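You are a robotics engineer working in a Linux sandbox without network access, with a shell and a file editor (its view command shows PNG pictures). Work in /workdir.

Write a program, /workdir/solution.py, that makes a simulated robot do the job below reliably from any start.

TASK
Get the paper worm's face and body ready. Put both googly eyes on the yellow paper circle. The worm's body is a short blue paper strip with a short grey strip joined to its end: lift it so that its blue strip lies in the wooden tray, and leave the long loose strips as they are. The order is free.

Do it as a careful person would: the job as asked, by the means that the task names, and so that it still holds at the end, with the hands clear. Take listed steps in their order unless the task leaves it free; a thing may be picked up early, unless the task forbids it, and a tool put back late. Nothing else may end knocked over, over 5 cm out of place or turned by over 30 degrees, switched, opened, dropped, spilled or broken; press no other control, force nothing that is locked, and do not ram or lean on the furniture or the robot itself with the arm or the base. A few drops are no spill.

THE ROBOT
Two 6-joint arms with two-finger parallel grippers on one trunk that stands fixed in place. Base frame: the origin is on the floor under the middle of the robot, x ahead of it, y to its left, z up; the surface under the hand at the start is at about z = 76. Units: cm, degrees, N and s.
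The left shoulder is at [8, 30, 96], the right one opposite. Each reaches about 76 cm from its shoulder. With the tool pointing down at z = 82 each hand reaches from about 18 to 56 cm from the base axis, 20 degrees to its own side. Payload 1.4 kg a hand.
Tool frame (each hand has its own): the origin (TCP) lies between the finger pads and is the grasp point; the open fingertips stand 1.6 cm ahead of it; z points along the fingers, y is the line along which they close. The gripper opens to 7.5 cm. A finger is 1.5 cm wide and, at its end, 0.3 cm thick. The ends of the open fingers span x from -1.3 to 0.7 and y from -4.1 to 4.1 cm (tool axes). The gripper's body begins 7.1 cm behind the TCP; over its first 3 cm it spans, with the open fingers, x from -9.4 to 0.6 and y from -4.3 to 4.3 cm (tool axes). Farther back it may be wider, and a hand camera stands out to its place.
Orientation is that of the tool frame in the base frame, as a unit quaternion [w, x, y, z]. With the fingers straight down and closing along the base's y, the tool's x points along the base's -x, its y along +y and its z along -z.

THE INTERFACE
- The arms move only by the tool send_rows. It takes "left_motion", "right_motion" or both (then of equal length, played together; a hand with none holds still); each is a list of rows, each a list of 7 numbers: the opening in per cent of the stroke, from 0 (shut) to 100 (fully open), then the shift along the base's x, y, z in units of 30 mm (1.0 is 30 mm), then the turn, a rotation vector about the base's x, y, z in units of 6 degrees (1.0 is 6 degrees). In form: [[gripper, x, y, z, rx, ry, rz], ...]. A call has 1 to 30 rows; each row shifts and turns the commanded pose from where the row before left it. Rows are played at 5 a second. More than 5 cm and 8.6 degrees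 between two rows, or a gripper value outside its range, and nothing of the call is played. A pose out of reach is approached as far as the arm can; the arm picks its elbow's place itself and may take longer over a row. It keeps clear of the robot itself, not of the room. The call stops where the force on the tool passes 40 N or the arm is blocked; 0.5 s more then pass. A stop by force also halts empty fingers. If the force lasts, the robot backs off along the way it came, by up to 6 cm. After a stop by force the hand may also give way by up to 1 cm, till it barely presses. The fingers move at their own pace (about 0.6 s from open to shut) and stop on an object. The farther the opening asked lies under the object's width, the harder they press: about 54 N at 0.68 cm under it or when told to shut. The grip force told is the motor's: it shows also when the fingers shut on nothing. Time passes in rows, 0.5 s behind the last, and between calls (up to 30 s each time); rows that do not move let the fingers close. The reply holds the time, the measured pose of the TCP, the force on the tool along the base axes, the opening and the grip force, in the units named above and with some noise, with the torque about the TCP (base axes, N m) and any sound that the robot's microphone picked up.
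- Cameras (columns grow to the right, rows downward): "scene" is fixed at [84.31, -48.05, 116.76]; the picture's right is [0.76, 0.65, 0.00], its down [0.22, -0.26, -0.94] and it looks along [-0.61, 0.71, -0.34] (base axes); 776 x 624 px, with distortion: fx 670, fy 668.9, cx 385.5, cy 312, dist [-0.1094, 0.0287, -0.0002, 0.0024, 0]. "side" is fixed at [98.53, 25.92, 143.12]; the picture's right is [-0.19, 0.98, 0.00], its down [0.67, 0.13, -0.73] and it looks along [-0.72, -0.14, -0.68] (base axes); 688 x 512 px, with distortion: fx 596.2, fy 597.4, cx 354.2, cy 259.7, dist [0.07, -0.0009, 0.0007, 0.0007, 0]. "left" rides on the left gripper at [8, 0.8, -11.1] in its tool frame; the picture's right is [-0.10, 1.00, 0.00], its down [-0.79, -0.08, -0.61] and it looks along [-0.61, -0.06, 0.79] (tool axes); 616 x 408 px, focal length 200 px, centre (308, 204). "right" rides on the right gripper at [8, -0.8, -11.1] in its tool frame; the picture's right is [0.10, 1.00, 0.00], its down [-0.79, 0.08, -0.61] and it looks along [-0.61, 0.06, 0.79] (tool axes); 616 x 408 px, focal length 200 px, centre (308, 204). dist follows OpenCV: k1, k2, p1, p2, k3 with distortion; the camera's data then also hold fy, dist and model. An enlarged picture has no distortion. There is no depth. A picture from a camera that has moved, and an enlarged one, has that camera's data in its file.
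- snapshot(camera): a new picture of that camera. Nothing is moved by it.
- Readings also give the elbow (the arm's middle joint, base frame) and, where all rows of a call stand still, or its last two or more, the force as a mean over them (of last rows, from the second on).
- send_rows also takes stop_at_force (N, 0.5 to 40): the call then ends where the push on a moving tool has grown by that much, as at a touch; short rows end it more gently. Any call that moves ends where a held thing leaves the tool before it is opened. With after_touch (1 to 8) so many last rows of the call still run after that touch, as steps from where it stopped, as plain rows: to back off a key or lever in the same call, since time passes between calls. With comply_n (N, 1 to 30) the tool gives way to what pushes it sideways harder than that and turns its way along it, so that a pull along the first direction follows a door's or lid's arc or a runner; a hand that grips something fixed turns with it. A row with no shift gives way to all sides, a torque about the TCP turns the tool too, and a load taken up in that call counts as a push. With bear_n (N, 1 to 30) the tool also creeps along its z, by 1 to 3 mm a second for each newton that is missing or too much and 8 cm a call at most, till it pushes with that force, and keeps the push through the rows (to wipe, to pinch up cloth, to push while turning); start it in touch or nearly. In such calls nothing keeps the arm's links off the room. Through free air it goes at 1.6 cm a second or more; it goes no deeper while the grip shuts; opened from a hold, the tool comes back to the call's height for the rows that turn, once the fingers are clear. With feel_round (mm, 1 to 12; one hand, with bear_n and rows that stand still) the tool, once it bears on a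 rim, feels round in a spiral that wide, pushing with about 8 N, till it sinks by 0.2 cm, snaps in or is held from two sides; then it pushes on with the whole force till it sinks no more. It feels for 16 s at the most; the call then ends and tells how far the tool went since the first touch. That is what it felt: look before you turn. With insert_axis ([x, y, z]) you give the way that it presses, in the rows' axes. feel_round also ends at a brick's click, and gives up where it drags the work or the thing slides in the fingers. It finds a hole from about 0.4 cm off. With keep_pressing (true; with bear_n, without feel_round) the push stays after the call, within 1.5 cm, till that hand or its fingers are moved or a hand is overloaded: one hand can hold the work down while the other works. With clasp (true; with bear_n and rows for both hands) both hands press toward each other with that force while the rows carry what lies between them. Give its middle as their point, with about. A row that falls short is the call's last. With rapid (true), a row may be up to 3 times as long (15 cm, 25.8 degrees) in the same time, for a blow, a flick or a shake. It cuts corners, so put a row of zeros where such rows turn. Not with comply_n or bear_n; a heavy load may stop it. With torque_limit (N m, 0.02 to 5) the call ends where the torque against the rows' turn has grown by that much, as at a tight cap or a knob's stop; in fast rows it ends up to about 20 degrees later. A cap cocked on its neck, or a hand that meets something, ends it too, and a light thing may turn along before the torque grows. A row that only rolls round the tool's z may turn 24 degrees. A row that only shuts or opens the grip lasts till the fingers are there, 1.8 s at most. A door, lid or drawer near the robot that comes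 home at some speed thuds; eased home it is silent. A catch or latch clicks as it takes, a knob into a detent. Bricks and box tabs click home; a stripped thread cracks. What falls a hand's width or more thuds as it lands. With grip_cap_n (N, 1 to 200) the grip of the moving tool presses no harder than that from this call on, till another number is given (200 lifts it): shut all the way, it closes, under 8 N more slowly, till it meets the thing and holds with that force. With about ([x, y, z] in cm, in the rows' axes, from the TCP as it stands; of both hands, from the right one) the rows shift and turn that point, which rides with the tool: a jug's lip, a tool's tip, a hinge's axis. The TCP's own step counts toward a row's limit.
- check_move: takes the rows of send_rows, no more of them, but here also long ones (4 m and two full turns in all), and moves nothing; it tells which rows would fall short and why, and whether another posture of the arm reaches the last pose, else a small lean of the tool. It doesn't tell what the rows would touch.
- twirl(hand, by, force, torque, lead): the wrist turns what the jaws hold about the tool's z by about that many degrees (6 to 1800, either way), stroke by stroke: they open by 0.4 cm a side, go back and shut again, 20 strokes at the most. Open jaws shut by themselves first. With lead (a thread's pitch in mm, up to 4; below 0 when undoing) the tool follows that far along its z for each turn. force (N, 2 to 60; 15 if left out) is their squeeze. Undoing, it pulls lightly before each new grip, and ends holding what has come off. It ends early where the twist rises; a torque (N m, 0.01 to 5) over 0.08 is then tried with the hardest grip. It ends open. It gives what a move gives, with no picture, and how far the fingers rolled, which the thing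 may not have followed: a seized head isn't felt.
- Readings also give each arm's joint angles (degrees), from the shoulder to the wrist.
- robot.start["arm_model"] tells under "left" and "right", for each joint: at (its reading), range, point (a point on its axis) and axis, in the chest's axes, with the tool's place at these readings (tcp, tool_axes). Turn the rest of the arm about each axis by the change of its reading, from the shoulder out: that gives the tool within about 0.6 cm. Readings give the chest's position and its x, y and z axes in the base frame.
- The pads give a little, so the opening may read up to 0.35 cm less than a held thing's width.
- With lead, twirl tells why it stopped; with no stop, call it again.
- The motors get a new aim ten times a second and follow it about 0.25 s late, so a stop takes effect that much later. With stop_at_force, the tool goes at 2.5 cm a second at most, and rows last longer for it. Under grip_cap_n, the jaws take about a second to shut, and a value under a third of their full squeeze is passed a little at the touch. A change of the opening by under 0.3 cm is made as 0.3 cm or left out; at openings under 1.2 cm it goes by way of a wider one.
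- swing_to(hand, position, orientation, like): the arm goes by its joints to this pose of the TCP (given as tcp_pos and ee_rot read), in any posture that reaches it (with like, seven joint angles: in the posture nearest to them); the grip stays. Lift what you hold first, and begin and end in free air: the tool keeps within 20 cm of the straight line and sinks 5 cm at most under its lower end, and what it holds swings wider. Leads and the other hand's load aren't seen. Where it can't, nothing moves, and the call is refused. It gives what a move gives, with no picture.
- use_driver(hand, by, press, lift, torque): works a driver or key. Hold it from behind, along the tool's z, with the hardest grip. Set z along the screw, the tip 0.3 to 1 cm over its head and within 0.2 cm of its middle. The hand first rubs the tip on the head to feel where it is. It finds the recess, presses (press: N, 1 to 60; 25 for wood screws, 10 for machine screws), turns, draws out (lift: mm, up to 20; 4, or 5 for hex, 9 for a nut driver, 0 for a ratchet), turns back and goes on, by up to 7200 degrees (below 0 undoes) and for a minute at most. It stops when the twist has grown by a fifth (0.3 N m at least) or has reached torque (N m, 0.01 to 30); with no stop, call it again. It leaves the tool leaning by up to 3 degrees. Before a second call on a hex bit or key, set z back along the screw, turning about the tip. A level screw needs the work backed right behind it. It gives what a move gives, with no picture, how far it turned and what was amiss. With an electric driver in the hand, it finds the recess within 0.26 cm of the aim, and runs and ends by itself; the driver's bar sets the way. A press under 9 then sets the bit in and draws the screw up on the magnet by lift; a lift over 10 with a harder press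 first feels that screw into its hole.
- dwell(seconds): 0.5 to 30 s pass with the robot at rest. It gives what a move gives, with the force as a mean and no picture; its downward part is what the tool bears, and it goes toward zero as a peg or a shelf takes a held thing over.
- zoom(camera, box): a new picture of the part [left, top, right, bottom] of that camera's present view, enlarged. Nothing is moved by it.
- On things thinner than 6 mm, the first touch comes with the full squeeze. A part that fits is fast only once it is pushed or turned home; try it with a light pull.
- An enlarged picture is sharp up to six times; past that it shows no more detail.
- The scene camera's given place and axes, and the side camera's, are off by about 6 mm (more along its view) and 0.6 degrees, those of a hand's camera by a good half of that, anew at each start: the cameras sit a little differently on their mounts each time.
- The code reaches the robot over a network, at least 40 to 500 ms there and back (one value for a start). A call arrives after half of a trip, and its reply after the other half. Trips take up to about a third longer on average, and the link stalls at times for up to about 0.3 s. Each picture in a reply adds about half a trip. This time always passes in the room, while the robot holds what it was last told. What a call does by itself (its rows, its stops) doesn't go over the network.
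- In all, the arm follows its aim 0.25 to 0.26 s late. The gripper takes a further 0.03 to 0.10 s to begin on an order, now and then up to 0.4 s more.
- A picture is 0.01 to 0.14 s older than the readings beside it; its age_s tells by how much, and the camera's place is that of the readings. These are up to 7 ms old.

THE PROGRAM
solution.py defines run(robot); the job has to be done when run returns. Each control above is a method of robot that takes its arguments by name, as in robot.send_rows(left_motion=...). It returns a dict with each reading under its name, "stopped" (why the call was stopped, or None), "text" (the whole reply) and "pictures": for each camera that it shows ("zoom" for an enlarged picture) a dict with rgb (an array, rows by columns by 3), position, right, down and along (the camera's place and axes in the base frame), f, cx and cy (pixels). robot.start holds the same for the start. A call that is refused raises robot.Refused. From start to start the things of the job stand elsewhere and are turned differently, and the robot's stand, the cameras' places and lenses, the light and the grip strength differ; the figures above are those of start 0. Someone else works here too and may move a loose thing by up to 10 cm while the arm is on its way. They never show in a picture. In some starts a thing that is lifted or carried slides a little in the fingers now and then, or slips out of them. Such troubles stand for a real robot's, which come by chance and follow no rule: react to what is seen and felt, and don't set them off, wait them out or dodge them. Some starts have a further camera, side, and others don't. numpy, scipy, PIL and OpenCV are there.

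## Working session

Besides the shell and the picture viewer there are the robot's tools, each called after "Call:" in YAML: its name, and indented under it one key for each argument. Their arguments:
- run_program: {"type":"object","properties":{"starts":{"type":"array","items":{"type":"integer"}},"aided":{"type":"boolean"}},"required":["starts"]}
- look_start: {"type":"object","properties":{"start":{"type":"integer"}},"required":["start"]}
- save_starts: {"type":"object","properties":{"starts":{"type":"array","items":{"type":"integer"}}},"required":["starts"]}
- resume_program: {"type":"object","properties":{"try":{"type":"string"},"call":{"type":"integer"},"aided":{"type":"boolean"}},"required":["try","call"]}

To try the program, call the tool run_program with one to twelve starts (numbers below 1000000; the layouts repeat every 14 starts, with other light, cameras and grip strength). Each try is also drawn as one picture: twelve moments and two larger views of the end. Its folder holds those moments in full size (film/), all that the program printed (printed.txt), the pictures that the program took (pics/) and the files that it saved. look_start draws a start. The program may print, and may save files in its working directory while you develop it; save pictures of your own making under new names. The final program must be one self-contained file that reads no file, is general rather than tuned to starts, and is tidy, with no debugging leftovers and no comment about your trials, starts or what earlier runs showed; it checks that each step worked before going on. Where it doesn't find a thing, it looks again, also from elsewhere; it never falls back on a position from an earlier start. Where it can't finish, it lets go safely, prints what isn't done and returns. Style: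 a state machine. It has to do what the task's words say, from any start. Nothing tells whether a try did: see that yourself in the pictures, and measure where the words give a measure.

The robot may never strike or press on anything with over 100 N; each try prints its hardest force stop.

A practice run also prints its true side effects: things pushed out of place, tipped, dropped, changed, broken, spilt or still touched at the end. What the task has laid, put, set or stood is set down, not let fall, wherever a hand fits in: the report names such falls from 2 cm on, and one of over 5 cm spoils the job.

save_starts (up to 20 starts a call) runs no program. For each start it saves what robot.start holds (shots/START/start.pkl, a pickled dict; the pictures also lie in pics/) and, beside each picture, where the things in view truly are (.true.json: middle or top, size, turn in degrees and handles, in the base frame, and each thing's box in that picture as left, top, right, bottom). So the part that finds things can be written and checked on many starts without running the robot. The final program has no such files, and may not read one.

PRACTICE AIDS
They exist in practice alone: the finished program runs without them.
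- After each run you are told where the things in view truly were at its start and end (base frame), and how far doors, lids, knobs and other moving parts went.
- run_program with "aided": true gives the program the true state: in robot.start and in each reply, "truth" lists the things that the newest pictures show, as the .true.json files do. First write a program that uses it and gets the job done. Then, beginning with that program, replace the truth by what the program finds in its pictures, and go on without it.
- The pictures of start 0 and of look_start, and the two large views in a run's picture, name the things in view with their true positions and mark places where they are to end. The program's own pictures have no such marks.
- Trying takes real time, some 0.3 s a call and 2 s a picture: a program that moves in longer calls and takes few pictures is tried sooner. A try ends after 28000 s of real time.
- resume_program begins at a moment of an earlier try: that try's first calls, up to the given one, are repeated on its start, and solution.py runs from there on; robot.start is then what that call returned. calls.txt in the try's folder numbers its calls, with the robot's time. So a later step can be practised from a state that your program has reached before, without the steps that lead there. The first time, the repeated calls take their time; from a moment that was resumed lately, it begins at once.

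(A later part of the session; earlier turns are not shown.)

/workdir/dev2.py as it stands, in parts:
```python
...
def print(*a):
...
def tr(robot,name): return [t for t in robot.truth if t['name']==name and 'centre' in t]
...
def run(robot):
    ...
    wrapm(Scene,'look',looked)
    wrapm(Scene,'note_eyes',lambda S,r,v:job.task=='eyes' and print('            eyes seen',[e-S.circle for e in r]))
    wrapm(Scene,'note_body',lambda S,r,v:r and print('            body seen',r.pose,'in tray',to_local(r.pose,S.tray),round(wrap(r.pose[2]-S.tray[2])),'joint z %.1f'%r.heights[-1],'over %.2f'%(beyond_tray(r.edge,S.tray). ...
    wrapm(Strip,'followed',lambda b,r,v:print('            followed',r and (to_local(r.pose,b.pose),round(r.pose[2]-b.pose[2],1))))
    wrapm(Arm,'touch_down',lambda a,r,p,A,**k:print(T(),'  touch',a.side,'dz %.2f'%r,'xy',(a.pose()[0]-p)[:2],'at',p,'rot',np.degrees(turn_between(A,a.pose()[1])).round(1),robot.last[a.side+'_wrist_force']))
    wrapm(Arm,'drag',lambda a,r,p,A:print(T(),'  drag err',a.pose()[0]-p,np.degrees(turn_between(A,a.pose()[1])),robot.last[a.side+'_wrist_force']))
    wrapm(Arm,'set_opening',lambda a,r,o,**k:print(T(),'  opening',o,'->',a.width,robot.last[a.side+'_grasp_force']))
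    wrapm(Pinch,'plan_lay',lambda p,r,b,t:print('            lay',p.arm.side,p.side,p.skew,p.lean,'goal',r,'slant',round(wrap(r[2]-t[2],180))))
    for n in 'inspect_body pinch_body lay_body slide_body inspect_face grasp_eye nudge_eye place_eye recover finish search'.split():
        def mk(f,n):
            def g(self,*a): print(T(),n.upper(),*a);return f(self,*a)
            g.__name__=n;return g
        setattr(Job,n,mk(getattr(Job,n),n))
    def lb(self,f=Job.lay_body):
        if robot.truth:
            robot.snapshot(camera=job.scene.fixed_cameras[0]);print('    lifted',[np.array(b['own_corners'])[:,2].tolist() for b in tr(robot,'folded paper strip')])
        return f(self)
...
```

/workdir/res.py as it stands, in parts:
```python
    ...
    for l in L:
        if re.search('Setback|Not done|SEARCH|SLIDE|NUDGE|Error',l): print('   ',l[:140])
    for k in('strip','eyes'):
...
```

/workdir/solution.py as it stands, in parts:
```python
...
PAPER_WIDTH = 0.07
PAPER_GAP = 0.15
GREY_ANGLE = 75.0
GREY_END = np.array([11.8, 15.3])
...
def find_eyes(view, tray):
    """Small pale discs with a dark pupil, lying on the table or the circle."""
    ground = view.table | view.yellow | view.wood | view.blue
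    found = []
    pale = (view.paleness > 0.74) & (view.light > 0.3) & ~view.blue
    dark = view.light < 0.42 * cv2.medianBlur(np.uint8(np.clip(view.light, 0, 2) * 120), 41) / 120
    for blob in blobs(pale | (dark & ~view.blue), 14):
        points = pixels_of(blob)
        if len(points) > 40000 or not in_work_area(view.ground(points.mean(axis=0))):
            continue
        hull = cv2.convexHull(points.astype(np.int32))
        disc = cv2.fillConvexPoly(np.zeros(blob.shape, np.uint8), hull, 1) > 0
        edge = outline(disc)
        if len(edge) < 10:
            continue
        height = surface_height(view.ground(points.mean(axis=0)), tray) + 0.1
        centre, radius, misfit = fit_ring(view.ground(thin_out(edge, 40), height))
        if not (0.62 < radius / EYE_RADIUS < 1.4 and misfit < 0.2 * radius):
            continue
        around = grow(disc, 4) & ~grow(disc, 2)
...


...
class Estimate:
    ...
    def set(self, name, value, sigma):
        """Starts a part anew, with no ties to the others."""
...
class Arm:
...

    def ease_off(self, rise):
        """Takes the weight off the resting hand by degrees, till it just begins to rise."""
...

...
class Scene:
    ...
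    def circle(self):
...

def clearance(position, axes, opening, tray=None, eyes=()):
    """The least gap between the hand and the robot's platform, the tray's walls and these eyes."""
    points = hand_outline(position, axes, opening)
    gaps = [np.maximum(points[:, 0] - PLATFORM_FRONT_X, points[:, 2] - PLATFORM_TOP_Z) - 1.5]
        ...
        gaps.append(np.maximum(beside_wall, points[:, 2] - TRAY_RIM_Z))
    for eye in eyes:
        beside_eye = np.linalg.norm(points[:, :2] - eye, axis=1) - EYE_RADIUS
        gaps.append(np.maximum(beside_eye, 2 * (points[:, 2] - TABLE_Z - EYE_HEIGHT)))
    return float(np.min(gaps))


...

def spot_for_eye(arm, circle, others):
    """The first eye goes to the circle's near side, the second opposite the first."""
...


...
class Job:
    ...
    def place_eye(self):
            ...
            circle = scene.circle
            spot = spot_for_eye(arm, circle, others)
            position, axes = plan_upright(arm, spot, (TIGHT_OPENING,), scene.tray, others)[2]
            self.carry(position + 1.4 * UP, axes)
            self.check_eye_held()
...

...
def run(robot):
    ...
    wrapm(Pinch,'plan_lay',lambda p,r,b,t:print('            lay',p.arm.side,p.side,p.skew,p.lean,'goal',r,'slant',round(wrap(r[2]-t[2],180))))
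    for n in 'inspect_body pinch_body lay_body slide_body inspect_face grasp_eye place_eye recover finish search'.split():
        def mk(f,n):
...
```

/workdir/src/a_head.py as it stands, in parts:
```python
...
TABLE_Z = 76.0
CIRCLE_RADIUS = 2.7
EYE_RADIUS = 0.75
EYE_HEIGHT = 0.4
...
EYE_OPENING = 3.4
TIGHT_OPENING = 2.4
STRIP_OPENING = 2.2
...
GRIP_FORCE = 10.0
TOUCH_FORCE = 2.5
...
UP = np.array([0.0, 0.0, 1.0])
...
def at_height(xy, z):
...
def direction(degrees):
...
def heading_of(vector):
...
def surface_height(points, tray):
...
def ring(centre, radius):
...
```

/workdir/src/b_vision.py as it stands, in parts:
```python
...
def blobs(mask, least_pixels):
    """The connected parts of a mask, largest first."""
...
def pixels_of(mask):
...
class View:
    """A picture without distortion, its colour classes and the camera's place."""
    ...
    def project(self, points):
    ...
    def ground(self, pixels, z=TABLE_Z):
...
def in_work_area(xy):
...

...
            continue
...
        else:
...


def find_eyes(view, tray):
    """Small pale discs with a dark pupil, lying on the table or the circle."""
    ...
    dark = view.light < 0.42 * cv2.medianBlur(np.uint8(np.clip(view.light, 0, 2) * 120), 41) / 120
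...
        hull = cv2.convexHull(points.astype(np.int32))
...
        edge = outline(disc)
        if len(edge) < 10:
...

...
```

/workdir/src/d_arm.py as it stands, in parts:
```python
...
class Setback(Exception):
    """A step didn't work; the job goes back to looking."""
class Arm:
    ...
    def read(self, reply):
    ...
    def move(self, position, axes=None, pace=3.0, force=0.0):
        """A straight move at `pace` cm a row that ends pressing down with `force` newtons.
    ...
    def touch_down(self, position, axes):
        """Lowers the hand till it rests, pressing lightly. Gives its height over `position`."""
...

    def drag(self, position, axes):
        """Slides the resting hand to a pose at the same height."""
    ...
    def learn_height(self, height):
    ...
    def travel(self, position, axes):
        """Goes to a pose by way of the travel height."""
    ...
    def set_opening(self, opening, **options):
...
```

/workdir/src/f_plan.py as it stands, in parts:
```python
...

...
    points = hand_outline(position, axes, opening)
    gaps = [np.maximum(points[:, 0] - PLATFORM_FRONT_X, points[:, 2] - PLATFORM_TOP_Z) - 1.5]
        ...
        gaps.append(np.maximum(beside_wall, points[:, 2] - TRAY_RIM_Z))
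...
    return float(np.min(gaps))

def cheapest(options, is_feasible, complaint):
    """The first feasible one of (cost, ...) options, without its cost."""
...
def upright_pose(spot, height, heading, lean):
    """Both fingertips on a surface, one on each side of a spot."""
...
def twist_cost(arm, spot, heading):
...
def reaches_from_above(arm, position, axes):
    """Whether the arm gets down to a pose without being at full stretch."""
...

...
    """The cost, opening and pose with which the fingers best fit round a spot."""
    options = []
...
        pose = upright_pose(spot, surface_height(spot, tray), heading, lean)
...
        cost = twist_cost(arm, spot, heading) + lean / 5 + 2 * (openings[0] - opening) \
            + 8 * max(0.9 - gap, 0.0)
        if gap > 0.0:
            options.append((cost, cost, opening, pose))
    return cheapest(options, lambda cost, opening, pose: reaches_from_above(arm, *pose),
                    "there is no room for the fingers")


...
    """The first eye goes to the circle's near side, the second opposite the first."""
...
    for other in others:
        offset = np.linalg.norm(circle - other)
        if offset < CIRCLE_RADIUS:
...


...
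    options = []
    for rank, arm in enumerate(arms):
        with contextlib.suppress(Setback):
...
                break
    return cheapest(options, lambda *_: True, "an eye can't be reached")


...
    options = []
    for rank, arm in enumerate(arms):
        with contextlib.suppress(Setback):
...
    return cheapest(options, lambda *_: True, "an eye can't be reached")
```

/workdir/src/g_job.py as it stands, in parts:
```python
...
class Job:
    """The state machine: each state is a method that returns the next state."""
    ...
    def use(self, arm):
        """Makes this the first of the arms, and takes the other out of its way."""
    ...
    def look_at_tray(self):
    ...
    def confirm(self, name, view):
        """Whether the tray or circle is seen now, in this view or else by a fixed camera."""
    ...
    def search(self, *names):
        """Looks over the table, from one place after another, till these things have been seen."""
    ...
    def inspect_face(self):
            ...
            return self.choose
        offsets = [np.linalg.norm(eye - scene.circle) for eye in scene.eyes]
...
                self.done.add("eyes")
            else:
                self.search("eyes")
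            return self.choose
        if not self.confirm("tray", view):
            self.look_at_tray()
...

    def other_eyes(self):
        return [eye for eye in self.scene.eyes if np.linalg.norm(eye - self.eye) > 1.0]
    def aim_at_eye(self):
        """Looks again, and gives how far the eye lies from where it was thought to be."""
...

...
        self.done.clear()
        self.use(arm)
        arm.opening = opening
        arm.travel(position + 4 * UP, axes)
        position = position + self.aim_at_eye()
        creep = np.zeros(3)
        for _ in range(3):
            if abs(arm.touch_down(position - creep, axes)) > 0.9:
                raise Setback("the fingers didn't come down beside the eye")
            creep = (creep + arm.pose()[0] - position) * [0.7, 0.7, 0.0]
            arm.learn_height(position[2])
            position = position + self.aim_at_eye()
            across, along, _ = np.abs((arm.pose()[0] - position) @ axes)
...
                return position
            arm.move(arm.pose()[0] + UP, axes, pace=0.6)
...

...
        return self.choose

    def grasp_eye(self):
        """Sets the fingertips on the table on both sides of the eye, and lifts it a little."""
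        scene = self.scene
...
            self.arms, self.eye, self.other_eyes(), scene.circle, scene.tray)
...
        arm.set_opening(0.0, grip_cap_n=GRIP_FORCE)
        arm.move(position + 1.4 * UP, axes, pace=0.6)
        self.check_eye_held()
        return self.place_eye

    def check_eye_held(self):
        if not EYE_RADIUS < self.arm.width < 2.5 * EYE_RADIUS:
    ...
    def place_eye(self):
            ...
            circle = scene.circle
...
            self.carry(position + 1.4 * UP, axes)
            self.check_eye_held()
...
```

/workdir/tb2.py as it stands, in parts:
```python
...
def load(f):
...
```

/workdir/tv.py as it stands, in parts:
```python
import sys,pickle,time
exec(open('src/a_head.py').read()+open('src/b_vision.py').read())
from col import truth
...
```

```bash
cd /workdir && python - <<'E'
def edit(path,*pairs):
    s=open(path).read()
    for a,b in pairs:
        if isinstance(a,tuple): a=s[s.index(a[0]):s.index(a[1])]
        assert s.count(a)==1,(path,a)
        s=s.replace(a,b)
    open(path,'w').write(s)
edit('src/d_arm.py',(('    def ease_off','    def drag'),''))
edit('src/a_head.py',('PAPER_GAP = 0.15\n',''),('STRIP_OPENING = 2.2\n','STRIP_OPENING = 2.2\nPUSH_OPENING = 0.5\n'))
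edit('src/f_plan.py',
('''def clearance(position, axes, opening, tray=None, eyes=()):
    """The least gap between the hand and the robot's platform, the tray's walls and these eyes."""
''','''def clearance(position, axes, opening, tray=None, discs=()):
    """The least gap between the hand and the robot's platform, the tray's walls and flat discs."""
'''),
('''    for eye in eyes:
        beside_eye = np.linalg.norm(points[:, :2] - eye, axis=1) - EYE_RADIUS
        gaps.append(np.maximum(beside_eye, 2 * (points[:, 2] - TABLE_Z - EYE_HEIGHT)))
''','''    for centre, radius in discs:
        beside_disc = np.linalg.norm(points[:, :2] - centre, axis=1) - radius
        gaps.append(np.maximum(beside_disc, 2 * (points[:, 2] - TABLE_Z - EYE_HEIGHT)))
'''),
(('def plan_upright','def spot_for_eye'),'''def plan_upright(arm, spot, openings, tray, discs, headings=range(-180, 180, 10)):
    """The cost, opening and pose with which the fingers best fit round a spot."""
    options = []
    for heading, lean, opening in itertools.product(headings, (0, 8, 16, 26), openings):
        pose = upright_pose(spot, surface_height(spot, tray), heading, lean)
        gap = clearance(*pose, opening, tray, discs)
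        cost = twist_cost(arm, spot, heading) + lean / 5 + 2 * (openings[0] - opening) \\
            + 8 * max(0.9 - gap, 0.0)
        if gap > 0.0:
            options.append((cost, cost, opening, pose))
    return cheapest(options, lambda cost, opening, pose: reaches_from_above(arm, *pose),
                    "there is no room for the fingers")


'''))
s=open('src/f_plan.py').read()
s=s[:s.index('def spot_for_eye')]+'''def plan_placing(arm, others, circle, tray):
    """The first eye goes to the circle's near side, the second opposite the first."""
    spot = circle - 1.3 * direction(heading_of(circle - arm.base))
    for other in others:
        offset = np.linalg.norm(circle - other)
        if offset < CIRCLE_RADIUS:
            spread = np.interp(offset, [0.0, 0.9, 1.5], [2.0, 1.5, 0.9])
            spot = circle + spread * direction(heading_of(circle - other))
    discs = [(other, EYE_RADIUS) for other in others]
    cost, _, pose = plan_upright(arm, spot, [TIGHT_OPENING], tray, discs)
    return cost, spot, pose


def plan_grasp(arms, eye, others, circle, tray):
    """The arm, opening and pose with which an eye is best taken, the fingers off the circle."""
    discs = [(circle, CIRCLE_RADIUS)] + [(other, EYE_RADIUS) for other in others]
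    options = []
    for rank, arm in enumerate(arms):
        with contextlib.suppress(Setback):
            cost, opening, pose = plan_upright(arm, eye, [EYE_OPENING, TIGHT_OPENING], tray, discs)
            cost += 2 * rank + plan_placing(arm, others, circle, tray)[0] / 2
            options.append((cost, arm, opening, pose))
            if cost < 2:
                break
    return cheapest(options, lambda *_: True, "an eye can't be reached")


def plan_nudge(arms, eye, others, circle, tray):
    """An arm, a pose just outside the eye, and the shift that pushes the eye in to the edge."""
    outward = heading_of(eye - circle)
    spot = eye + (EYE_RADIUS + 1.2) * direction(outward)
    shift = circle + (CIRCLE_RADIUS + 0.1) * direction(outward) - spot
    discs = [(other, EYE_RADIUS) for other in others]
    options = []
    for rank, arm in enumerate(arms):
        with contextlib.suppress(Setback):
            cost, _, pose = plan_upright(arm, spot, [PUSH_OPENING], tray, discs,
                                         [outward - 90, outward + 90])
            options.append((cost + 2 * rank, arm, pose, at_height(shift, 0.0)))
    return cheapest(options, lambda *_: True, "an eye can't be reached")
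'''
open('src/f_plan.py','w').write(s)
edit('src/g_job.py',
(('        offsets = [np.linalg.norm(eye - scene.circle)','    def other_eyes'),'''        offsets = [np.linalg.norm(eye - scene.circle) for eye in scene.eyes]
        overhang = 0.15 if self.tries["nudges"] < 3 else 0.5
        astray = [i for i, offset in enumerate(offsets)
                  if offset + EYE_RADIUS > CIRCLE_RADIUS + overhang]
        if not astray:
            if len(seen) == 2:
                self.done.add("eyes")
            else:
                self.search("eyes")
            return self.choose
        if not self.confirm("tray", view):
            self.look_at_tray()
        nearest = min(astray, key=offsets.__getitem__)
        self.eye = scene.eyes[nearest]
        return self.nudge_eye if offsets[nearest] < CIRCLE_RADIUS + 0.6 else self.grasp_eye

'''),
(('    def grasp_eye','    def check_eye_held'),'''    def stand_by_eye(self, arm, opening, position, axes):
        """Sets the fingertips down in a pose by the eye, steering by sight, and gives its place."""
        self.done.clear()
        self.use(arm)
        arm.opening = opening
        arm.travel(position + 4 * UP, axes)
        position = position + self.aim_at_eye()
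        creep = np.zeros(3)
        for _ in range(3):
            if abs(arm.touch_down(position - creep, axes)) > 0.9:
                raise Setback("the fingers didn't come down beside the eye")
            creep = (creep + arm.pose()[0] - position) * [0.7, 0.7, 0.0]
            arm.learn_height(position[2])
            position = position + self.aim_at_eye()
            across, along, _ = np.abs((arm.pose()[0] - position) @ axes)
            if across < 0.35 and along < (0.3 if opening == TIGHT_OPENING else 0.5):
                return position
            arm.move(arm.pose()[0] + UP, axes, pace=0.6)
        raise Setback("the fingers don't come to stand by the eye")

    def nudge_eye(self):
        """Pushes an eye in from the circle's edge, where closing fingers would crease the paper."""
        scene, others = self.scene, self.other_eyes()
        self.tries["nudges"] += 1
        arm, (position, axes), shift = plan_nudge(
            self.arms, self.eye, others, scene.circle, scene.tray)
        position = self.stand_by_eye(arm, PUSH_OPENING, position, axes)
        arm.drag(position + shift, axes)
        arm.move(position + 0.7 * shift + 2 * UP, axes, pace=0.6)
        return self.choose

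    def grasp_eye(self):
        """Sets the fingertips on the table on both sides of the eye, and lifts it a little."""
        scene = self.scene
        arm, opening, (position, axes) = plan_grasp(
            self.arms, self.eye, self.other_eyes(), scene.circle, scene.tray)
        position = self.stand_by_eye(arm, opening, position, axes)
        arm.set_opening(0.0, grip_cap_n=GRIP_FORCE)
        arm.move(position + 1.4 * UP, axes, pace=0.6)
        self.check_eye_held()
        return self.place_eye

'''),
('''            spot = spot_for_eye(arm, circle, others)
            position, axes = plan_upright(arm, spot, (TIGHT_OPENING,), scene.tray, others)[2]
''','''            _, spot, (position, axes) = plan_placing(arm, others, circle, scene.tray)
'''))
edit('src/b_vision.py',
('''def find_eyes(view, tray):''','''def eye_sized(view, mask):
    """The small parts of a mask; one as long as two eyes that touch is given in halves."""
    for blob in blobs(mask, 14):
        pixels = pixels_of(blob)
        places = view.ground(pixels)
        if len(pixels) > 40000 or not in_work_area(places.mean(axis=0)):
            continue
        places -= places.mean(axis=0)
        spreads, axes = np.linalg.eigh(np.cov(places.T))
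        if 0.7 < np.sqrt(spreads[1]) < 1.15 and spreads[1] > 2.5 * spreads[0]:
            along = places @ axes[:, 1]
            first = along < (along.min() + along.max()) / 2
            yield from (pixels[first], pixels[~first])
        else:
            yield pixels


def find_eyes(view, tray):'''),
('''    for blob in blobs(pale | (dark & ~view.blue), 14):
        points = pixels_of(blob)
        if len(points) > 40000 or not in_work_area(view.ground(points.mean(axis=0))):
            continue
        hull = cv2.convexHull(points.astype(np.int32))
        disc = cv2.fillConvexPoly(np.zeros(blob.shape, np.uint8), hull, 1) > 0
''','''    for points in eye_sized(view, pale | (dark & ~view.blue)):
        hull = cv2.convexHull(points.astype(np.int32))
        disc = cv2.fillConvexPoly(np.zeros(pale.shape, np.uint8), hull, 1) > 0
'''))
s=open('dev2.py').read()
s=s.replace('grasp_eye place_eye','grasp_eye nudge_eye place_eye')
open('dev2.py','w').write(s)
s=open('res.py').read()
s=s.replace('SLIDE|','SLIDE|NUDGE|')
open('res.py','w').write(s)
E
python det.py runs/01[789]_* runs/02[12]_* | cut -c1-220
cat > hook_e.py <<'E'

def HOOK(robot,job):
    S=job.scene;rng=np.random.default_rng(int(robot.start['pictures']['scene']['rgb'].astype(np.int64).sum())%100000)
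    job.task='eyes';Job.MOST_TRIES={'body':0,'eyes':22}
    st=dict(n=0,d=[rng.uniform(2.9,3.6),rng.uniform(2.4,2.8)],a=[rng.uniform(-60,60),rng.uniform(-30,30)]);print('  EXP',st)
    pp=plan_placing
    def place(arm,others,circle,tray):
        c,spot,pose=pp(arm,others,circle,tray)
        k=int(np.linalg.norm(others[0]-circle)<2.7)
        if k in used: return c,spot,pose
        spot=circle+st['d'][k]*direction(heading_of(spot-circle)+st['a'][k])
        st['k']=k
        c,_,pose=plan_upright(arm,spot,[TIGHT_OPENING],tray,[(o,EYE_RADIUS) for o in others])
        return c,spot,pose
    used=set();globals()['plan_placing']=place
    p=Job.place_eye
    def pl(self):
        r=p(self);used.add(st['k']);return r
    pl.__name__='place_eye';Job.place_eye=pl
    f=Job.inspect_face
    def face(self):
        r=f(self);c=tr(robot,'paper circle');e=tr(robot,'googly eye')
        if c: print('  EXP d',[round(float(np.linalg.norm((np.array(x['centre'])-c[0]['centre'])[:2])),2) for x in e],[x['centre'][2] for x in e],'seen',[round(float(np.linalg.norm(x-S.circle)),2) for x in S.eyes],c[0]['centre'],c[0]['lies_open'],r.__name__)
        return r
    face.__name__='inspect_face';Job.inspect_face=face
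E
cat src/*.py dev2.py hook_e.py > solution.py
```

```text
eye hand 359 359 []
eye fixed 169 202 ['17_7 137 s', '18_19 18 s', '18_19 18 s', '18_26 30 s', '18_26 30 s', '18_26 52 s', '18_26 52 s', '19_28 52 s', '19_32 52 s']
circle hand 138 138 []
circle fixed 93 101 ['18_19 18 s', '18_26 30 s', '18_26 52 s', '19_38 32 s', '19_38 52 s', '22_20028 28 s', '22_20031 32 s', '22_20031 55 s']
tray hand 122 122 []
body hand 82 82 []
nofalse hand 653 677 ['17_11 21 l', '17_3 28 l', '17_7 153 l', '18_19 42 l', '18_24 75 l', '18_7 34 ri', '19_28 33 l', '19_28 64 ri', '19_29 20 l']
nofalse fixed 101 101 []
```

Call:
run_program:
  starts: [42,46,49,50]
  aided: true

```text
start 42: the program crashed; ended at 28 s after 15 calls; force stops 0; side effects: eye is still touched; picture: runs/026_start42/film.png
truly, at the start (base frame, cm): googly eye middle [34.0, 2.0, 76.2], turned -90.0 degrees; paper circle middle [43.0, -2.0, 76.0], its own corners [[41.1, -0.1, 76.0], [41.1, -3.9, 76.0], [44.9, -3.9, 76.0], [44.9, -0.1, 76.0]], 100% lying open; googly eye middle [34.0, -6.0, 76.2], turned -90.0 degrees; folded paper strip middle [64.4, 11.8, 76.4], its own corners [[53.7, 9.1, 76.0], [68.9, 11.1, 76.2], [72.1, 14.5, 76.3], [53.6, 11.8, 76.1]], 94% lying open; wooden tray top [34.0, 26.2, 76.5], turned 87.0 degrees; wooden tray middle [34.0, 26.2, 77.2], turned 87.0 degrees; pen cap middle [54.7, 45.5, 76.6], turned -171.0 degrees; paper strip middle [68.8, 25.9, 76.1], its own corners [[83.7, 24.6, 76.2], [54.4, 29.6, 76.2], [53.9, 26.9, 76.1], [83.2, 22.1, 76.1]], 100% lying open; paper strip middle [69.1, 26.8, 76.1], its own corners [[84.0, 27.8, 76.3], [54.3, 28.1, 76.1], [54.3, 25.5, 76.1], [84.0, 25.6, 76.2]], 100% lying open; folded paper strip middle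 [71.0, 18.8, 76.5], its own corners [[70.7, 27.1, 76.3], [68.8, 10.9, 76.2], [71.8, 14.5, 76.3], [74.1, 29.4, 76.1]], 94% lying open; paper strip middle [69.2, 29.6, 76.0], its own corners [[84.1, 30.7, 76.1], [54.3, 30.9, 76.1], [54.3, 28.3, 76.1], [84.0, 28.1, 76.1]], 100% lying open; paper strip middle [69.2, 32.2, 76.1], its own corners [[84.0, 33.1, 76.1], [54.3, 33.5, 76.2], [54.3, 31.0, 76.2], [84.1, 30.9, 76.1]], 100% lying open; paper strip middle [68.6, 33.2, 76.1], its own corners [[83.0, 36.2, 76.1], [53.7, 32.5, 76.1], [54.2, 29.9, 76.3], [83.6, 33.6, 76.0]], 100% lying open; paper strip middle [68.6, 35.0, 76.1], its own corners [[82.4, 39.8, 76.1], [54.0, 32.7, 76.1], [54.7, 30.2, 76.0], [83.1, 37.2, 76.1]], 100% lying open; glue cap middle [64.0, -22.0, 83.4], turned -90.0 degrees; felt pen middle [53.8, 50.9, 76.6], turned -171.0 degrees
truly, at the end (base frame, cm): googly eye middle [34.0, 2.0, 76.2], turned -90.0 degrees; paper circle middle [43.0, -2.0, 76.0], its own corners [[41.1, -0.1, 76.0], [41.1, -3.9, 76.0], [44.9, -3.9, 76.0], [44.9, -0.1, 76.0]], 100% lying open; googly eye middle [33.9, -6.1, 77.3], turned -90.0 degrees; folded paper strip middle [64.4, 11.8, 76.4], its own corners [[53.7, 9.1, 76.0], [68.9, 11.1, 76.2], [72.1, 14.5, 76.3], [53.6, 11.8, 76.1]], 94% lying open; wooden tray top [34.0, 26.2, 76.5], turned 87.0 degrees; wooden tray middle [34.0, 26.2, 77.2], turned 87.0 degrees; glue stick middle [64.0, -22.0, 80.3], turned -90.0 degrees; glue stick knob middle [64.0, -22.0, 76.6], turned to -0.0 degrees (shut 0.0, open 360.0); glue cap middle [64.0, -22.0, 83.4], turned -90.0 degrees; paper strip middle [68.7, -4.6, 76.1], its own corners [[78.0, 7.2, 76.1], [57.8, -14.6, 76.1], [59.6, -16.4, 76.1], [79.8, 5.5, 76.1]],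 100% lying open; paper strip middle [73.6, -6.6, 76.1], its own corners [[81.6, 6.1, 76.3], [63.6, -17.6, 76.2], [65.6, -19.2, 76.1], [83.7, 4.4, 76.0]], 100% lying open; paper strip middle [74.3, -2.5, 76.1], its own corners [[83.7, 9.1, 76.2], [63.2, -12.4, 76.2], [65.1, -14.2, 76.1], [85.5, 7.2, 76.0]], 100% lying open; paper strip middle [76.2, -4.5, 76.1], its own corners [[85.0, 8.0, 76.2], [65.5, -15.3, 76.2], [68.1, -17.2, 76.1], [86.9, 6.2, 76.1]], 100% lying open; paper slip middle [56.5, -42.0, 76.0], its own corners [[52.4, -37.0, 76.0], [53.2, -47.5, 76.0], [60.5, -47.0, 76.0], [59.8, -36.5, 76.0]], 100% lying open; paper strip middle [76.0, -5.1, 76.1], its own corners [[84.8, 7.2, 76.1], [65.4, -15.8, 76.2], [67.5, -17.6, 76.2], [86.7, 5.4, 76.1]], 100% lying open; jar cap middle [76.3, -8.6, 79.4], turned -90.0 degrees
truly, parts that move: glue stick knob turns from 0 (shut) to 360 (open) degrees: -0 at the start, -0 to -0 on the way, -0 at the end
Traceback (most recent call last):
  File "solution.py", line 1595, in run
    job.run()
    ~~~~~~~^^
  File "solution.py", line 1166, in run
    state = state()
  File "solution.py", line 1617, in pl
    r=p(self);used.add(st['k']);return r
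  File "solution.py", line 1584, in g
    def g(self,*a): print(T(),n.upper(),*a);return f(self,*a)
                                                   ~^^^^^^^^^
  File "solution.py", line 1466, in place_eye
    _, spot, (position, axes) = plan_placing(arm, others, circle, scene.tray)
                                ~~~~~~~~~~~~^^^^^^^^^^^^^^^^^^^^^^^^^^^^^^^^^
  File "solution.py", line 1608, in place
    k=int(np.linalg.norm(others[0]-circle)<2.7)
                         ~~~~~~^^^
IndexError: list index out of range

start 46: the program crashed; ended at 25 s after 14 calls; force stops 0; side effects: eye is still touched; picture: runs/026_start46/film.png
truly, at the start (base frame, cm): googly eye middle [39.0, 7.0, 76.2], turned -90.0 degrees; paper circle middle [48.0, 3.0, 76.0], its own corners [[46.1, 4.9, 76.0], [46.1, 1.1, 76.0], [49.9, 1.1, 76.0], [49.9, 4.9, 76.0]], 100% lying open; googly eye middle [39.0, -1.0, 76.2], turned -90.0 degrees; folded paper strip middle [69.4, 16.8, 76.4], its own corners [[58.7, 14.1, 76.0], [73.9, 16.1, 76.2], [77.1, 19.4, 76.3], [58.6, 16.8, 76.1]], 94% lying open; wooden tray top [47.0, 19.4, 76.5], turned -165.0 degrees; wooden tray middle [47.0, 19.4, 77.2], turned -165.0 degrees; glue cap middle [69.0, -17.0, 83.4], turned -90.0 degrees; glue stick middle [69.0, -17.0, 80.3], turned -90.0 degrees; glue stick knob middle [69.0, -17.0, 76.6], turned to -0.0 degrees (shut 0.0, open 360.0); pen cap middle [59.7, 50.5, 76.6], turned -171.0 degrees; paper slip middle [61.5, -37.0, 76.0], its own corners [[57.4, -32.0, 76.0], [58.2, -42.5, 76.0], [65.5, -42.0, 76.0], [64.8, -31.5, 76.0]], 100% lying open
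truly, at the end (base frame, cm): googly eye middle [38.8, 7.2, 77.3], turned -90.0 degrees; paper circle middle [48.0, 3.0, 76.0], its own corners [[46.1, 4.9, 76.0], [46.1, 1.1, 76.0], [49.9, 1.1, 76.0], [49.9, 4.9, 76.0]], 100% lying open; googly eye middle [39.0, -1.0, 76.2], turned -90.0 degrees; folded paper strip middle [69.4, 16.8, 76.4], its own corners [[58.7, 14.1, 76.0], [73.9, 16.1, 76.2], [77.1, 19.4, 76.3], [58.6, 16.8, 76.1]], 94% lying open; wooden tray top [47.0, 19.4, 76.5], turned -165.0 degrees; wooden tray middle [47.0, 19.4, 77.2], turned -165.0 degrees; paper strip middle [73.7, 0.4, 76.1], its own corners [[83.0, 12.2, 76.1], [62.8, -9.6, 76.1], [64.6, -11.4, 76.1], [84.8, 10.5, 76.1]], 100% lying open; glue stick middle [69.0, -17.0, 80.3], turned -90.0 degrees; glue stick knob middle [69.0, -17.0, 76.6], turned to -0.0 degrees (shut 0.0, open 360.0); glue cap middle [69.0, -17.0, 83.4], turned -90.0 degrees; folded paper strip middle [76.0, 23.8, 76.5], its own corners [[75.7, 32.1, 76.3], [73.8, 15.9, 76.2], [76.8, 19.5, 76.3], [79.1, 34.4, 76.1]], 94% lying open; paper strip middle [79.3, 2.5, 76.1], its own corners [[88.7, 14.1, 76.2], [68.2, -7.4, 76.2], [70.1, -9.2, 76.1], [90.5, 12.2, 76.0]], 100% lying open; paper strip middle [78.6, -1.6, 76.1], its own corners [[86.6, 11.1, 76.3], [68.6, -12.6, 76.2], [70.6, -14.2, 76.1], [88.7, 9.4, 76.0]], 100% lying open; paper strip middle [73.8, 30.9, 76.1], its own corners [[88.7, 29.6, 76.2], [59.4, 34.6, 76.2], [59.0, 31.9, 76.1], [88.2, 27.1, 76.1]], 100% lying open; paper strip middle [81.3, 0.5, 76.1], its own corners [[90.0, 13.0, 76.2], [70.5, -10.3, 76.2], [73.1, -12.2, 76.1], [91.9, 11.2, 76.1]], 100% lying open; paper strip middle [81.0, -0.1, 76.1], its own corners [[89.8, 12.2, 76.1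], [70.4, -10.8, 76.2], [72.5, -12.6, 76.2], [91.7, 10.4, 76.1]], 100% lying open
truly, parts that move: glue stick knob turns from 0 (shut) to 360 (open) degrees: -0 at the start, -0 to -0 on the way, -0 at the end
Traceback (most recent call last):
  File "solution.py", line 1595, in run
    job.run()
    ~~~~~~~^^
  File "solution.py", line 1166, in run
    state = state()
  File "solution.py", line 1617, in pl
    r=p(self);used.add(st['k']);return r
  File "solution.py", line 1584, in g
    def g(self,*a): print(T(),n.upper(),*a);return f(self,*a)
                                                   ~^^^^^^^^^
  File "solution.py", line 1466, in place_eye
    _, spot, (position, axes) = plan_placing(arm, others, circle, scene.tray)
                                ~~~~~~~~~~~~^^^^^^^^^^^^^^^^^^^^^^^^^^^^^^^^^
  File "solution.py", line 1608, in place
    k=int(np.linalg.norm(others[0]-circle)<2.7)
                         ~~~~~~^^^
IndexError: list index out of range

start 49: the program ran to its end; ended at 179 s after 140 calls; force stops 0; side effects: none; picture: runs/026_start49/film.png
truly, at the start (base frame, cm): googly eye middle [39.0, -3.0, 76.2], turned -90.0 degrees; paper circle middle [48.0, -7.0, 76.0], its own corners [[46.1, -5.1, 76.0], [46.1, -8.9, 76.0], [49.9, -8.9, 76.0], [49.9, -5.1, 76.0]], 100% lying open; googly eye middle [39.0, -11.0, 76.2], turned -90.0 degrees; folded paper strip middle [69.4, 6.8, 76.4], its own corners [[58.7, 4.1, 76.0], [73.9, 6.1, 76.2], [77.1, 9.4, 76.3], [58.6, 6.8, 76.1]], 94% lying open; wooden tray top [46.0, 14.5, 76.5], turned 67.0 degrees; wooden tray middle [46.0, 14.5, 77.2], turned 67.0 degrees
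truly, at the end (base frame, cm): googly eye middle [47.2, -7.8, 76.2], turned -59.0 degrees; paper circle middle [48.3, -7.4, 76.0], its own corners [[46.4, -5.5, 76.0], [46.4, -9.3, 76.0], [50.2, -9.3, 76.0], [50.2, -5.5, 76.0]], 100% lying open; googly eye middle [50.8, -6.3, 76.2], turned -83.0 degrees; folded paper strip middle [69.4, 6.8, 76.4], its own corners [[58.7, 4.1, 76.0], [73.9, 6.1, 76.2], [77.1, 9.4, 76.3], [58.6, 6.8, 76.1]], 94% lying open; wooden tray top [46.0, 14.5, 76.5], turned 67.0 degrees
truly, parts that move: glue stick knob turns from 0 (shut) to 360 (open) degrees: -0 at the start, -0 to -0 on the way, -0 at the end

start 50: the program ran to its end; ended at 139 s after 76 calls; force stops 0; side effects: none; picture: runs/026_start50/film.png
truly, at the start (base frame, cm): googly eye middle [34.0, 12.0, 76.2], turned -90.0 degrees; paper circle middle [43.0, 8.0, 76.0], its own corners [[41.1, 9.9, 76.0], [41.1, 6.1, 76.0], [44.9, 6.1, 76.0], [44.9, 9.9, 76.0]], 100% lying open; googly eye middle [34.0, 4.0, 76.2], turned -90.0 degrees; folded paper strip middle [64.4, 21.8, 76.4], its own corners [[53.7, 19.1, 76.0], [68.9, 21.1, 76.2], [72.1, 24.5, 76.3], [53.6, 21.8, 76.1]], 94% lying open; wooden tray top [42.2, 37.1, 76.5], turned 9.0 degrees; wooden tray middle [42.2, 37.1, 77.2], turned 9.0 degrees; glue cap middle [64.0, -12.0, 83.4], turned -90.0 degrees; glue stick middle [64.0, -12.0, 80.3], turned -90.0 degrees; glue stick knob middle [64.0, -12.0, 76.6], turned to -0.0 degrees (shut 0.0, open 360.0); pen cap middle [54.7, 55.5, 76.6], turned -171.0 degrees
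truly, at the end (base frame, cm): googly eye middle [40.3, 8.4, 76.2], turned -88.0 degrees; paper circle middle [42.1, 8.4, 76.0], its own corners [[40.2, 10.2, 76.0], [40.3, 6.4, 76.0], [44.1, 6.5, 76.0], [44.0, 10.3, 76.0]], 100% lying open; googly eye middle [44.0, 8.4, 76.2], turned -47.0 degrees; folded paper strip middle [64.4, 21.8, 76.4], its own corners [[53.7, 19.1, 76.0], [68.9, 21.1, 76.2], [72.1, 24.5, 76.3], [53.6, 21.8, 76.1]], 94% lying open; wooden tray top [42.2, 37.1, 76.5], turned 9.0 degrees; wooden tray middle [42.2, 37.1, 77.2], turned 9.0 degrees
truly, parts that move: glue stick knob turns from 0 (shut) to 360 (open) degrees: -0 at the start, -0 to -0 on the way, -0 at the end
```

```bash
cd /workdir && for d in runs/026_*; do echo == $d; grep -E 'EXP|Setback|Error|opening 0|drag|SEARCH|cpu' $d/dev.txt | cut -c1-135; done
```

```text
== runs/026_start42
  EXP {'n': 0, 'd': [3.298212174971277, 2.623589672281055], 'a': [34.13539839779486, 14.426582959536447]}
  EXP d [9.85, 9.85] [76.2, 76.2] seen [10.05, 10.13] [43.0, -2.0, 76.0] 1.0 grasp_eye
 14  25.8   opening 0.0 -> 1.44 7.9
cpu 2 done set() {'eyes': 1}
== runs/026_start46
  EXP {'n': 0, 'd': [2.9328241594248676, 2.712269759898425], 'a': [25.57211180663718, -24.71245531613717]}
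  EXP d [9.85, 9.85] [76.2, 76.2] seen [10.15, 10.25] [48.0, 3.0, 76.0] 1.0 grasp_eye
 13  23.2   opening 0.0 -> 1.4 11.9
cpu 2 done set() {'eyes': 1}
== runs/026_start49
  EXP {'n': 0, 'd': [3.483321182137371, 2.7725619672611694], 'a': [11.847032200373121, -5.903517818992508]}
  EXP d [9.85, 9.85] [76.2, 76.2] seen [10.11, 10.15] [48.0, -7.0, 76.0] 1.0 grasp_eye
 14  26.6   opening 0.0 -> 1.45 5.7
  EXP d [3.39, 9.85] [76.2, 76.2] seen [10.18, 3.47] [48.0, -7.0, 76.0] 1.0 grasp_eye
 36  60.3   opening 0.0 -> 1.39 14.1
  EXP d [1.12, 9.77] [76.2, 76.2] seen [1.19, 10.05] [48.0, -7.2, 76.0] 1.0 grasp_eye
 56  95.4   opening 0.0 -> 1.39 14.2
  EXP d [1.17, 2.73] [76.2, 76.2] seen [1.18, 2.82] [48.3, -7.4, 76.0] 1.0 nudge_eye
Setback in nudge_eye: an eye can't be reached
  EXP d [1.17, 2.73] [76.2, 76.2] seen [1.21, 2.8] [48.3, -7.4, 76.0] 1.0 nudge_eye
Setback in nudge_eye: an eye can't be reached
  EXP d [1.17, 2.73] [76.2, 76.2] seen [2.8, 1.21] [48.3, -7.4, 76.0] 1.0 nudge_eye
Setback in nudge_eye: an eye can't be reached
  EXP d [1.17, 2.73] [76.2, 76.2] seen [2.8, 1.2] [48.3, -7.4, 76.0] 1.0 nudge_eye
Setback in nudge_eye: an eye can't be reached
  EXP d [1.17, 2.73] [76.2, 76.2] seen [1.22, 2.8] [48.3, -7.4, 76.0] 1.0 nudge_eye
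Setback in nudge_eye: an eye can't be reached
  EXP d [1.17, 2.73] [76.2, 76.2] seen [2.8, 1.21] [48.3, -7.4, 76.0] 1.0 nudge_eye
Setback in nudge_eye: an eye can't be reached
  EXP d [1.17, 2.73] [76.2, 76.2] seen [1.19, 2.83] [48.3, -7.4, 76.0] 1.0 nudge_eye
Setback in nudge_eye: an eye can't be reached
  EXP d [1.17, 2.73] [76.2, 76.2] seen [2.82, 1.19] [48.3, -7.4, 76.0] 1.0 nudge_eye
Setback in nudge_eye: an eye can't be reached
  EXP d [1.17, 2.73] [76.2, 76.2] seen [2.81, 1.21] [48.3, -7.4, 76.0] 1.0 nudge_eye
Setback in nudge_eye: an eye can't be reached
  EXP d [1.17, 2.73] [76.2, 76.2] seen [1.19, 2.85] [48.3, -7.4, 76.0] 1.0 nudge_eye
Setback in nudge_eye: an eye can't be reached
  EXP d [1.17, 2.73] [76.2, 76.2] seen [1.21, 2.83] [48.3, -7.4, 76.0] 1.0 nudge_eye
Setback in nudge_eye: an eye can't be reached
  EXP d [1.17, 2.73] [76.2, 76.2] seen [1.21, 2.83] [48.3, -7.4, 76.0] 1.0 nudge_eye
Setback in nudge_eye: an eye can't be reached
  EXP d [1.17, 2.73] [76.2, 76.2] seen [1.21, 2.83] [48.3, -7.4, 76.0] 1.0 nudge_eye
Setback in nudge_eye: an eye can't be reached
  EXP d [1.17, 2.73] [76.2, 76.2] seen [2.82, 1.22] [48.3, -7.4, 76.0] 1.0 nudge_eye
Setback in nudge_eye: an eye can't be reached
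  EXP d [1.17, 2.73] [76.2, 76.2] seen [2.83, 1.2] [48.3, -7.4, 76.0] 1.0 nudge_eye
Setback in nudge_eye: an eye can't be reached
  EXP d [1.17, 2.73] [76.2, 76.2] seen [1.2, 2.84] [48.3, -7.4, 76.0] 1.0 nudge_eye
Setback in nudge_eye: an eye can't be reached
  EXP d [1.17, 2.73] [76.2, 76.2] seen [2.84, 1.21] [48.3, -7.4, 76.0] 1.0 nudge_eye
Setback in nudge_eye: an eye can't be reached
  EXP d [1.17, 2.73] [76.2, 76.2] seen [2.85, 1.19] [48.3, -7.4, 76.0] 1.0 nudge_eye
Setback in nudge_eye: an eye can't be reached
  EXP d [1.17, 2.73] [76.2, 76.2] seen [2.86, 1.21] [48.3, -7.4, 76.0] 1.0 nudge_eye
Setback in nudge_eye: an eye can't be reached
cpu 11 done set() {'eyes': 22, 'nudges': 19}
== runs/026_start50
  EXP {'n': 0, 'd': [2.914383737236472, 2.745066763755589], 'a': [31.564007205919708, -4.059655147205966]}
  EXP d [9.85, 9.85] [76.2, 76.2] seen [10.19, 10.2] [43.0, 8.0, 76.0] 1.0 grasp_eye
 11  24.3   opening 0.0 -> 1.4 11.2
  EXP d [3.11, 10.15] [76.2, 76.2] seen [3.28, 10.47] [43.1, 8.5, 76.0] 1.0 nudge_eye
 34  65.2   drag err [0.01 0.14 0.3 ] [ 0.4   4.52 -0.05] [-8.0, 1.9, 5.1]
  EXP d [1.9, 10.33] [76.2, 76.2] seen [10.68, 2.0] [43.3, 8.5, 76.0] 1.0 grasp_eye
 47  86.8   opening 0.0 -> 1.4 12.0
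  EXP d [1.8, 2.3] [76.2, 76.2] seen [1.98, 2.39] [43.2, 8.3, 76.0] 1.0 nudge_eye
 70 127.5   drag err [-0.58  0.16  0.34] [0.81 0.81 0.26] [-5.0, 4.3, 2.8]
  EXP d [1.8, 1.9] [76.2, 76.2] seen [1.95, 1.97] [42.1, 8.4, 76.0] 1.0 choose
cpu 4 done {'eyes'} {'eyes': 5, 'nudges': 2}
```

```bash
cd /workdir && for s in 42 46; do cut -c1-150 runs/026_start$s/dev.txt | grep -E 'look|seen|touch'; echo; done; python fe.py runs/019_* runs/021_* | wc -l
```

```text
            eyes seen [array([-9.24,  3.38]), array([-9.25, -4.63])]
            eyes seen [array([-9.49, -4.11]), array([-9.42,  3.96])]
            body seen [62.79 11.56  8.19] in tray [-13.5  -29.73] -79 joint z 76.5 over 32.51
            eyes seen [array([-9.23,  4.27]), array([-9.26, -3.78])]
            eyes seen [array([-9.12,  4.14]), array([-9.12, -4.11])]
            body seen [62.3  11.73  8.97] in tray [-13.36 -29.23] -78 joint z 76.5 over 31.06
  3   7.0   look left ['circle'] eyes [[-9.0, 4.0, 0.2], [-9.0, -4.0, 0.2]] C err [-0.01 -0.06]
            eyes seen [array([-9.25, -4.04]), array([-9.23,  4.22])]
  4   7.0   look side ['circle', 'tray'] eyes [[-9.0, 4.0, 0.2], [-9.0, -4.0, 0.2]] C err [-0.04 -0.1 ]
  EXP d [9.85, 9.85] [76.2, 76.2] seen [10.05, 10.13] [43.0, -2.0, 76.0] 1.0 grasp_eye
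  8  17.1   look right ['tray'] eyes [[-9.0, 4.0, 0.2], [-9.0, -4.0, 0.2]] C err [-0.23 -0.02]
            eyes seen [array([-9.2 , -4.11]), array([-9.15,  3.89])]
 12  22.6   touch right dz -0.22 xy [-0.03 -0.04] at [33.5 -6.2 77.6] rot [-0.1  0.  -0.1] [-2.5, -1.8, 5.5]
 13  22.6   look right ['tray'] eyes [[-9.0, 4.0, 0.2], [-9.0, -4.0, 0.2]] C err [-0.24 -0.03]
            eyes seen [array([-9.22, -4.23])]

            eyes seen [array([-9.3 , -4.02]), array([-9.32,  4.04])]
            body seen [68.04 16.5   8.1 ] in tray [-19.37   8.21] 173 joint z 76.5 over 19.48
            eyes seen [array([-9.28, -3.76]), array([-9.29,  4.3 ])]
            body seen [68.29 16.59  8.34] in tray [-19.63   8.19] 174 joint z 76.5 over 19.93
            eyes seen [array([-9.29, -4.03]), array([-9.28,  4.02])]
            eyes seen [array([-9.17,  4.23]), array([-9.14, -3.84])]
            body seen [68.65 16.22  8.9 ] in tray [-19.88   8.64] 174 joint z 76.5 over 19.72
  3   8.9   look left ['circle'] eyes [[-9.0, 4.0, 0.2], [-9.0, -4.0, 0.2]] C err [ 0.13 -0.14]
            eyes seen [array([-9.23,  4.18]), array([-9.34, -4.12])]
  4   8.9   look side ['circle', 'tray'] eyes [[-9.0, 4.0, 0.2], [-9.0, -4.0, 0.2]] C err [ 0.17 -0.12]
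  EXP d [9.85, 9.85] [76.2, 76.2] seen [10.15, 10.25] [48.0, 3.0, 76.0] 1.0 grasp_eye
  7  13.6   look left ['tray'] eyes [[-9.0, 4.0, 0.2], [-9.0, -4.0, 0.2]] C err [ 0.17 -0.14]
            eyes seen [array([-9.09,  4.21])]
 11  19.5   touch left dz 0.17 xy [ 0.15 -0.24] at [39.03  7.15 77.6 ] rot [-0.3 -0.1 -0.1] [5.8, -5.3, 4.5]
 12  19.5   look left ['tray'] eyes [[-9.0, 4.0, 0.2], [-9.0, -4.0, 0.2]] C err [ 0.16 -0.14]
            eyes seen [array([-9.11,  4.21])]

11
```

View /workdir/v/a.png

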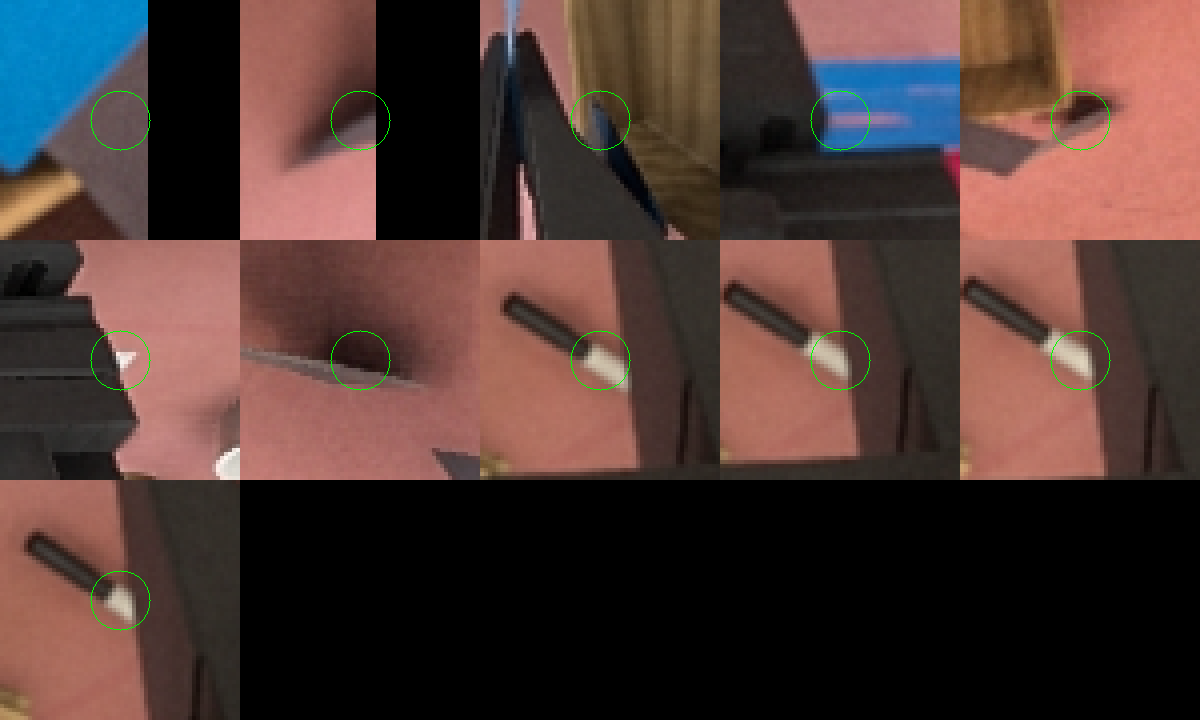

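```bash
cd /workdir && cat > le.py <<'E'
import sys,pickle,glob
exec(''.join(open(f).read() for f in sorted(glob.glob('src/[a-g]_*.py'))))
ims=[]
for d,n in (('runs/026_start42',13),('runs/026_start46',12)):
    L=pickle.load(open(d+'/log.pkl','rb'))
    v=[v for v in L['views'] if v['n']==n][0]
    p=dict(v['pic']);p['rgb']=cv2.imdecode(p['rgb'],1)
    V=View(p);V.position,V.axes=v['position'],v['axes']
    im=p['rgb'][:,:,::-1].copy()
    for e in ([-9.15,4.0],[-9.25,-4.1]):
        for q in V.project(ring(v['circle']+e,0.7)): cv2.circle(im,tuple(int(x) for x in q),1,(0,255,0),-1)
    ims.append(im)
cv2.imwrite('v/a.png',np.hstack(ims))
E
python le.py
```

```text
(no output)
```

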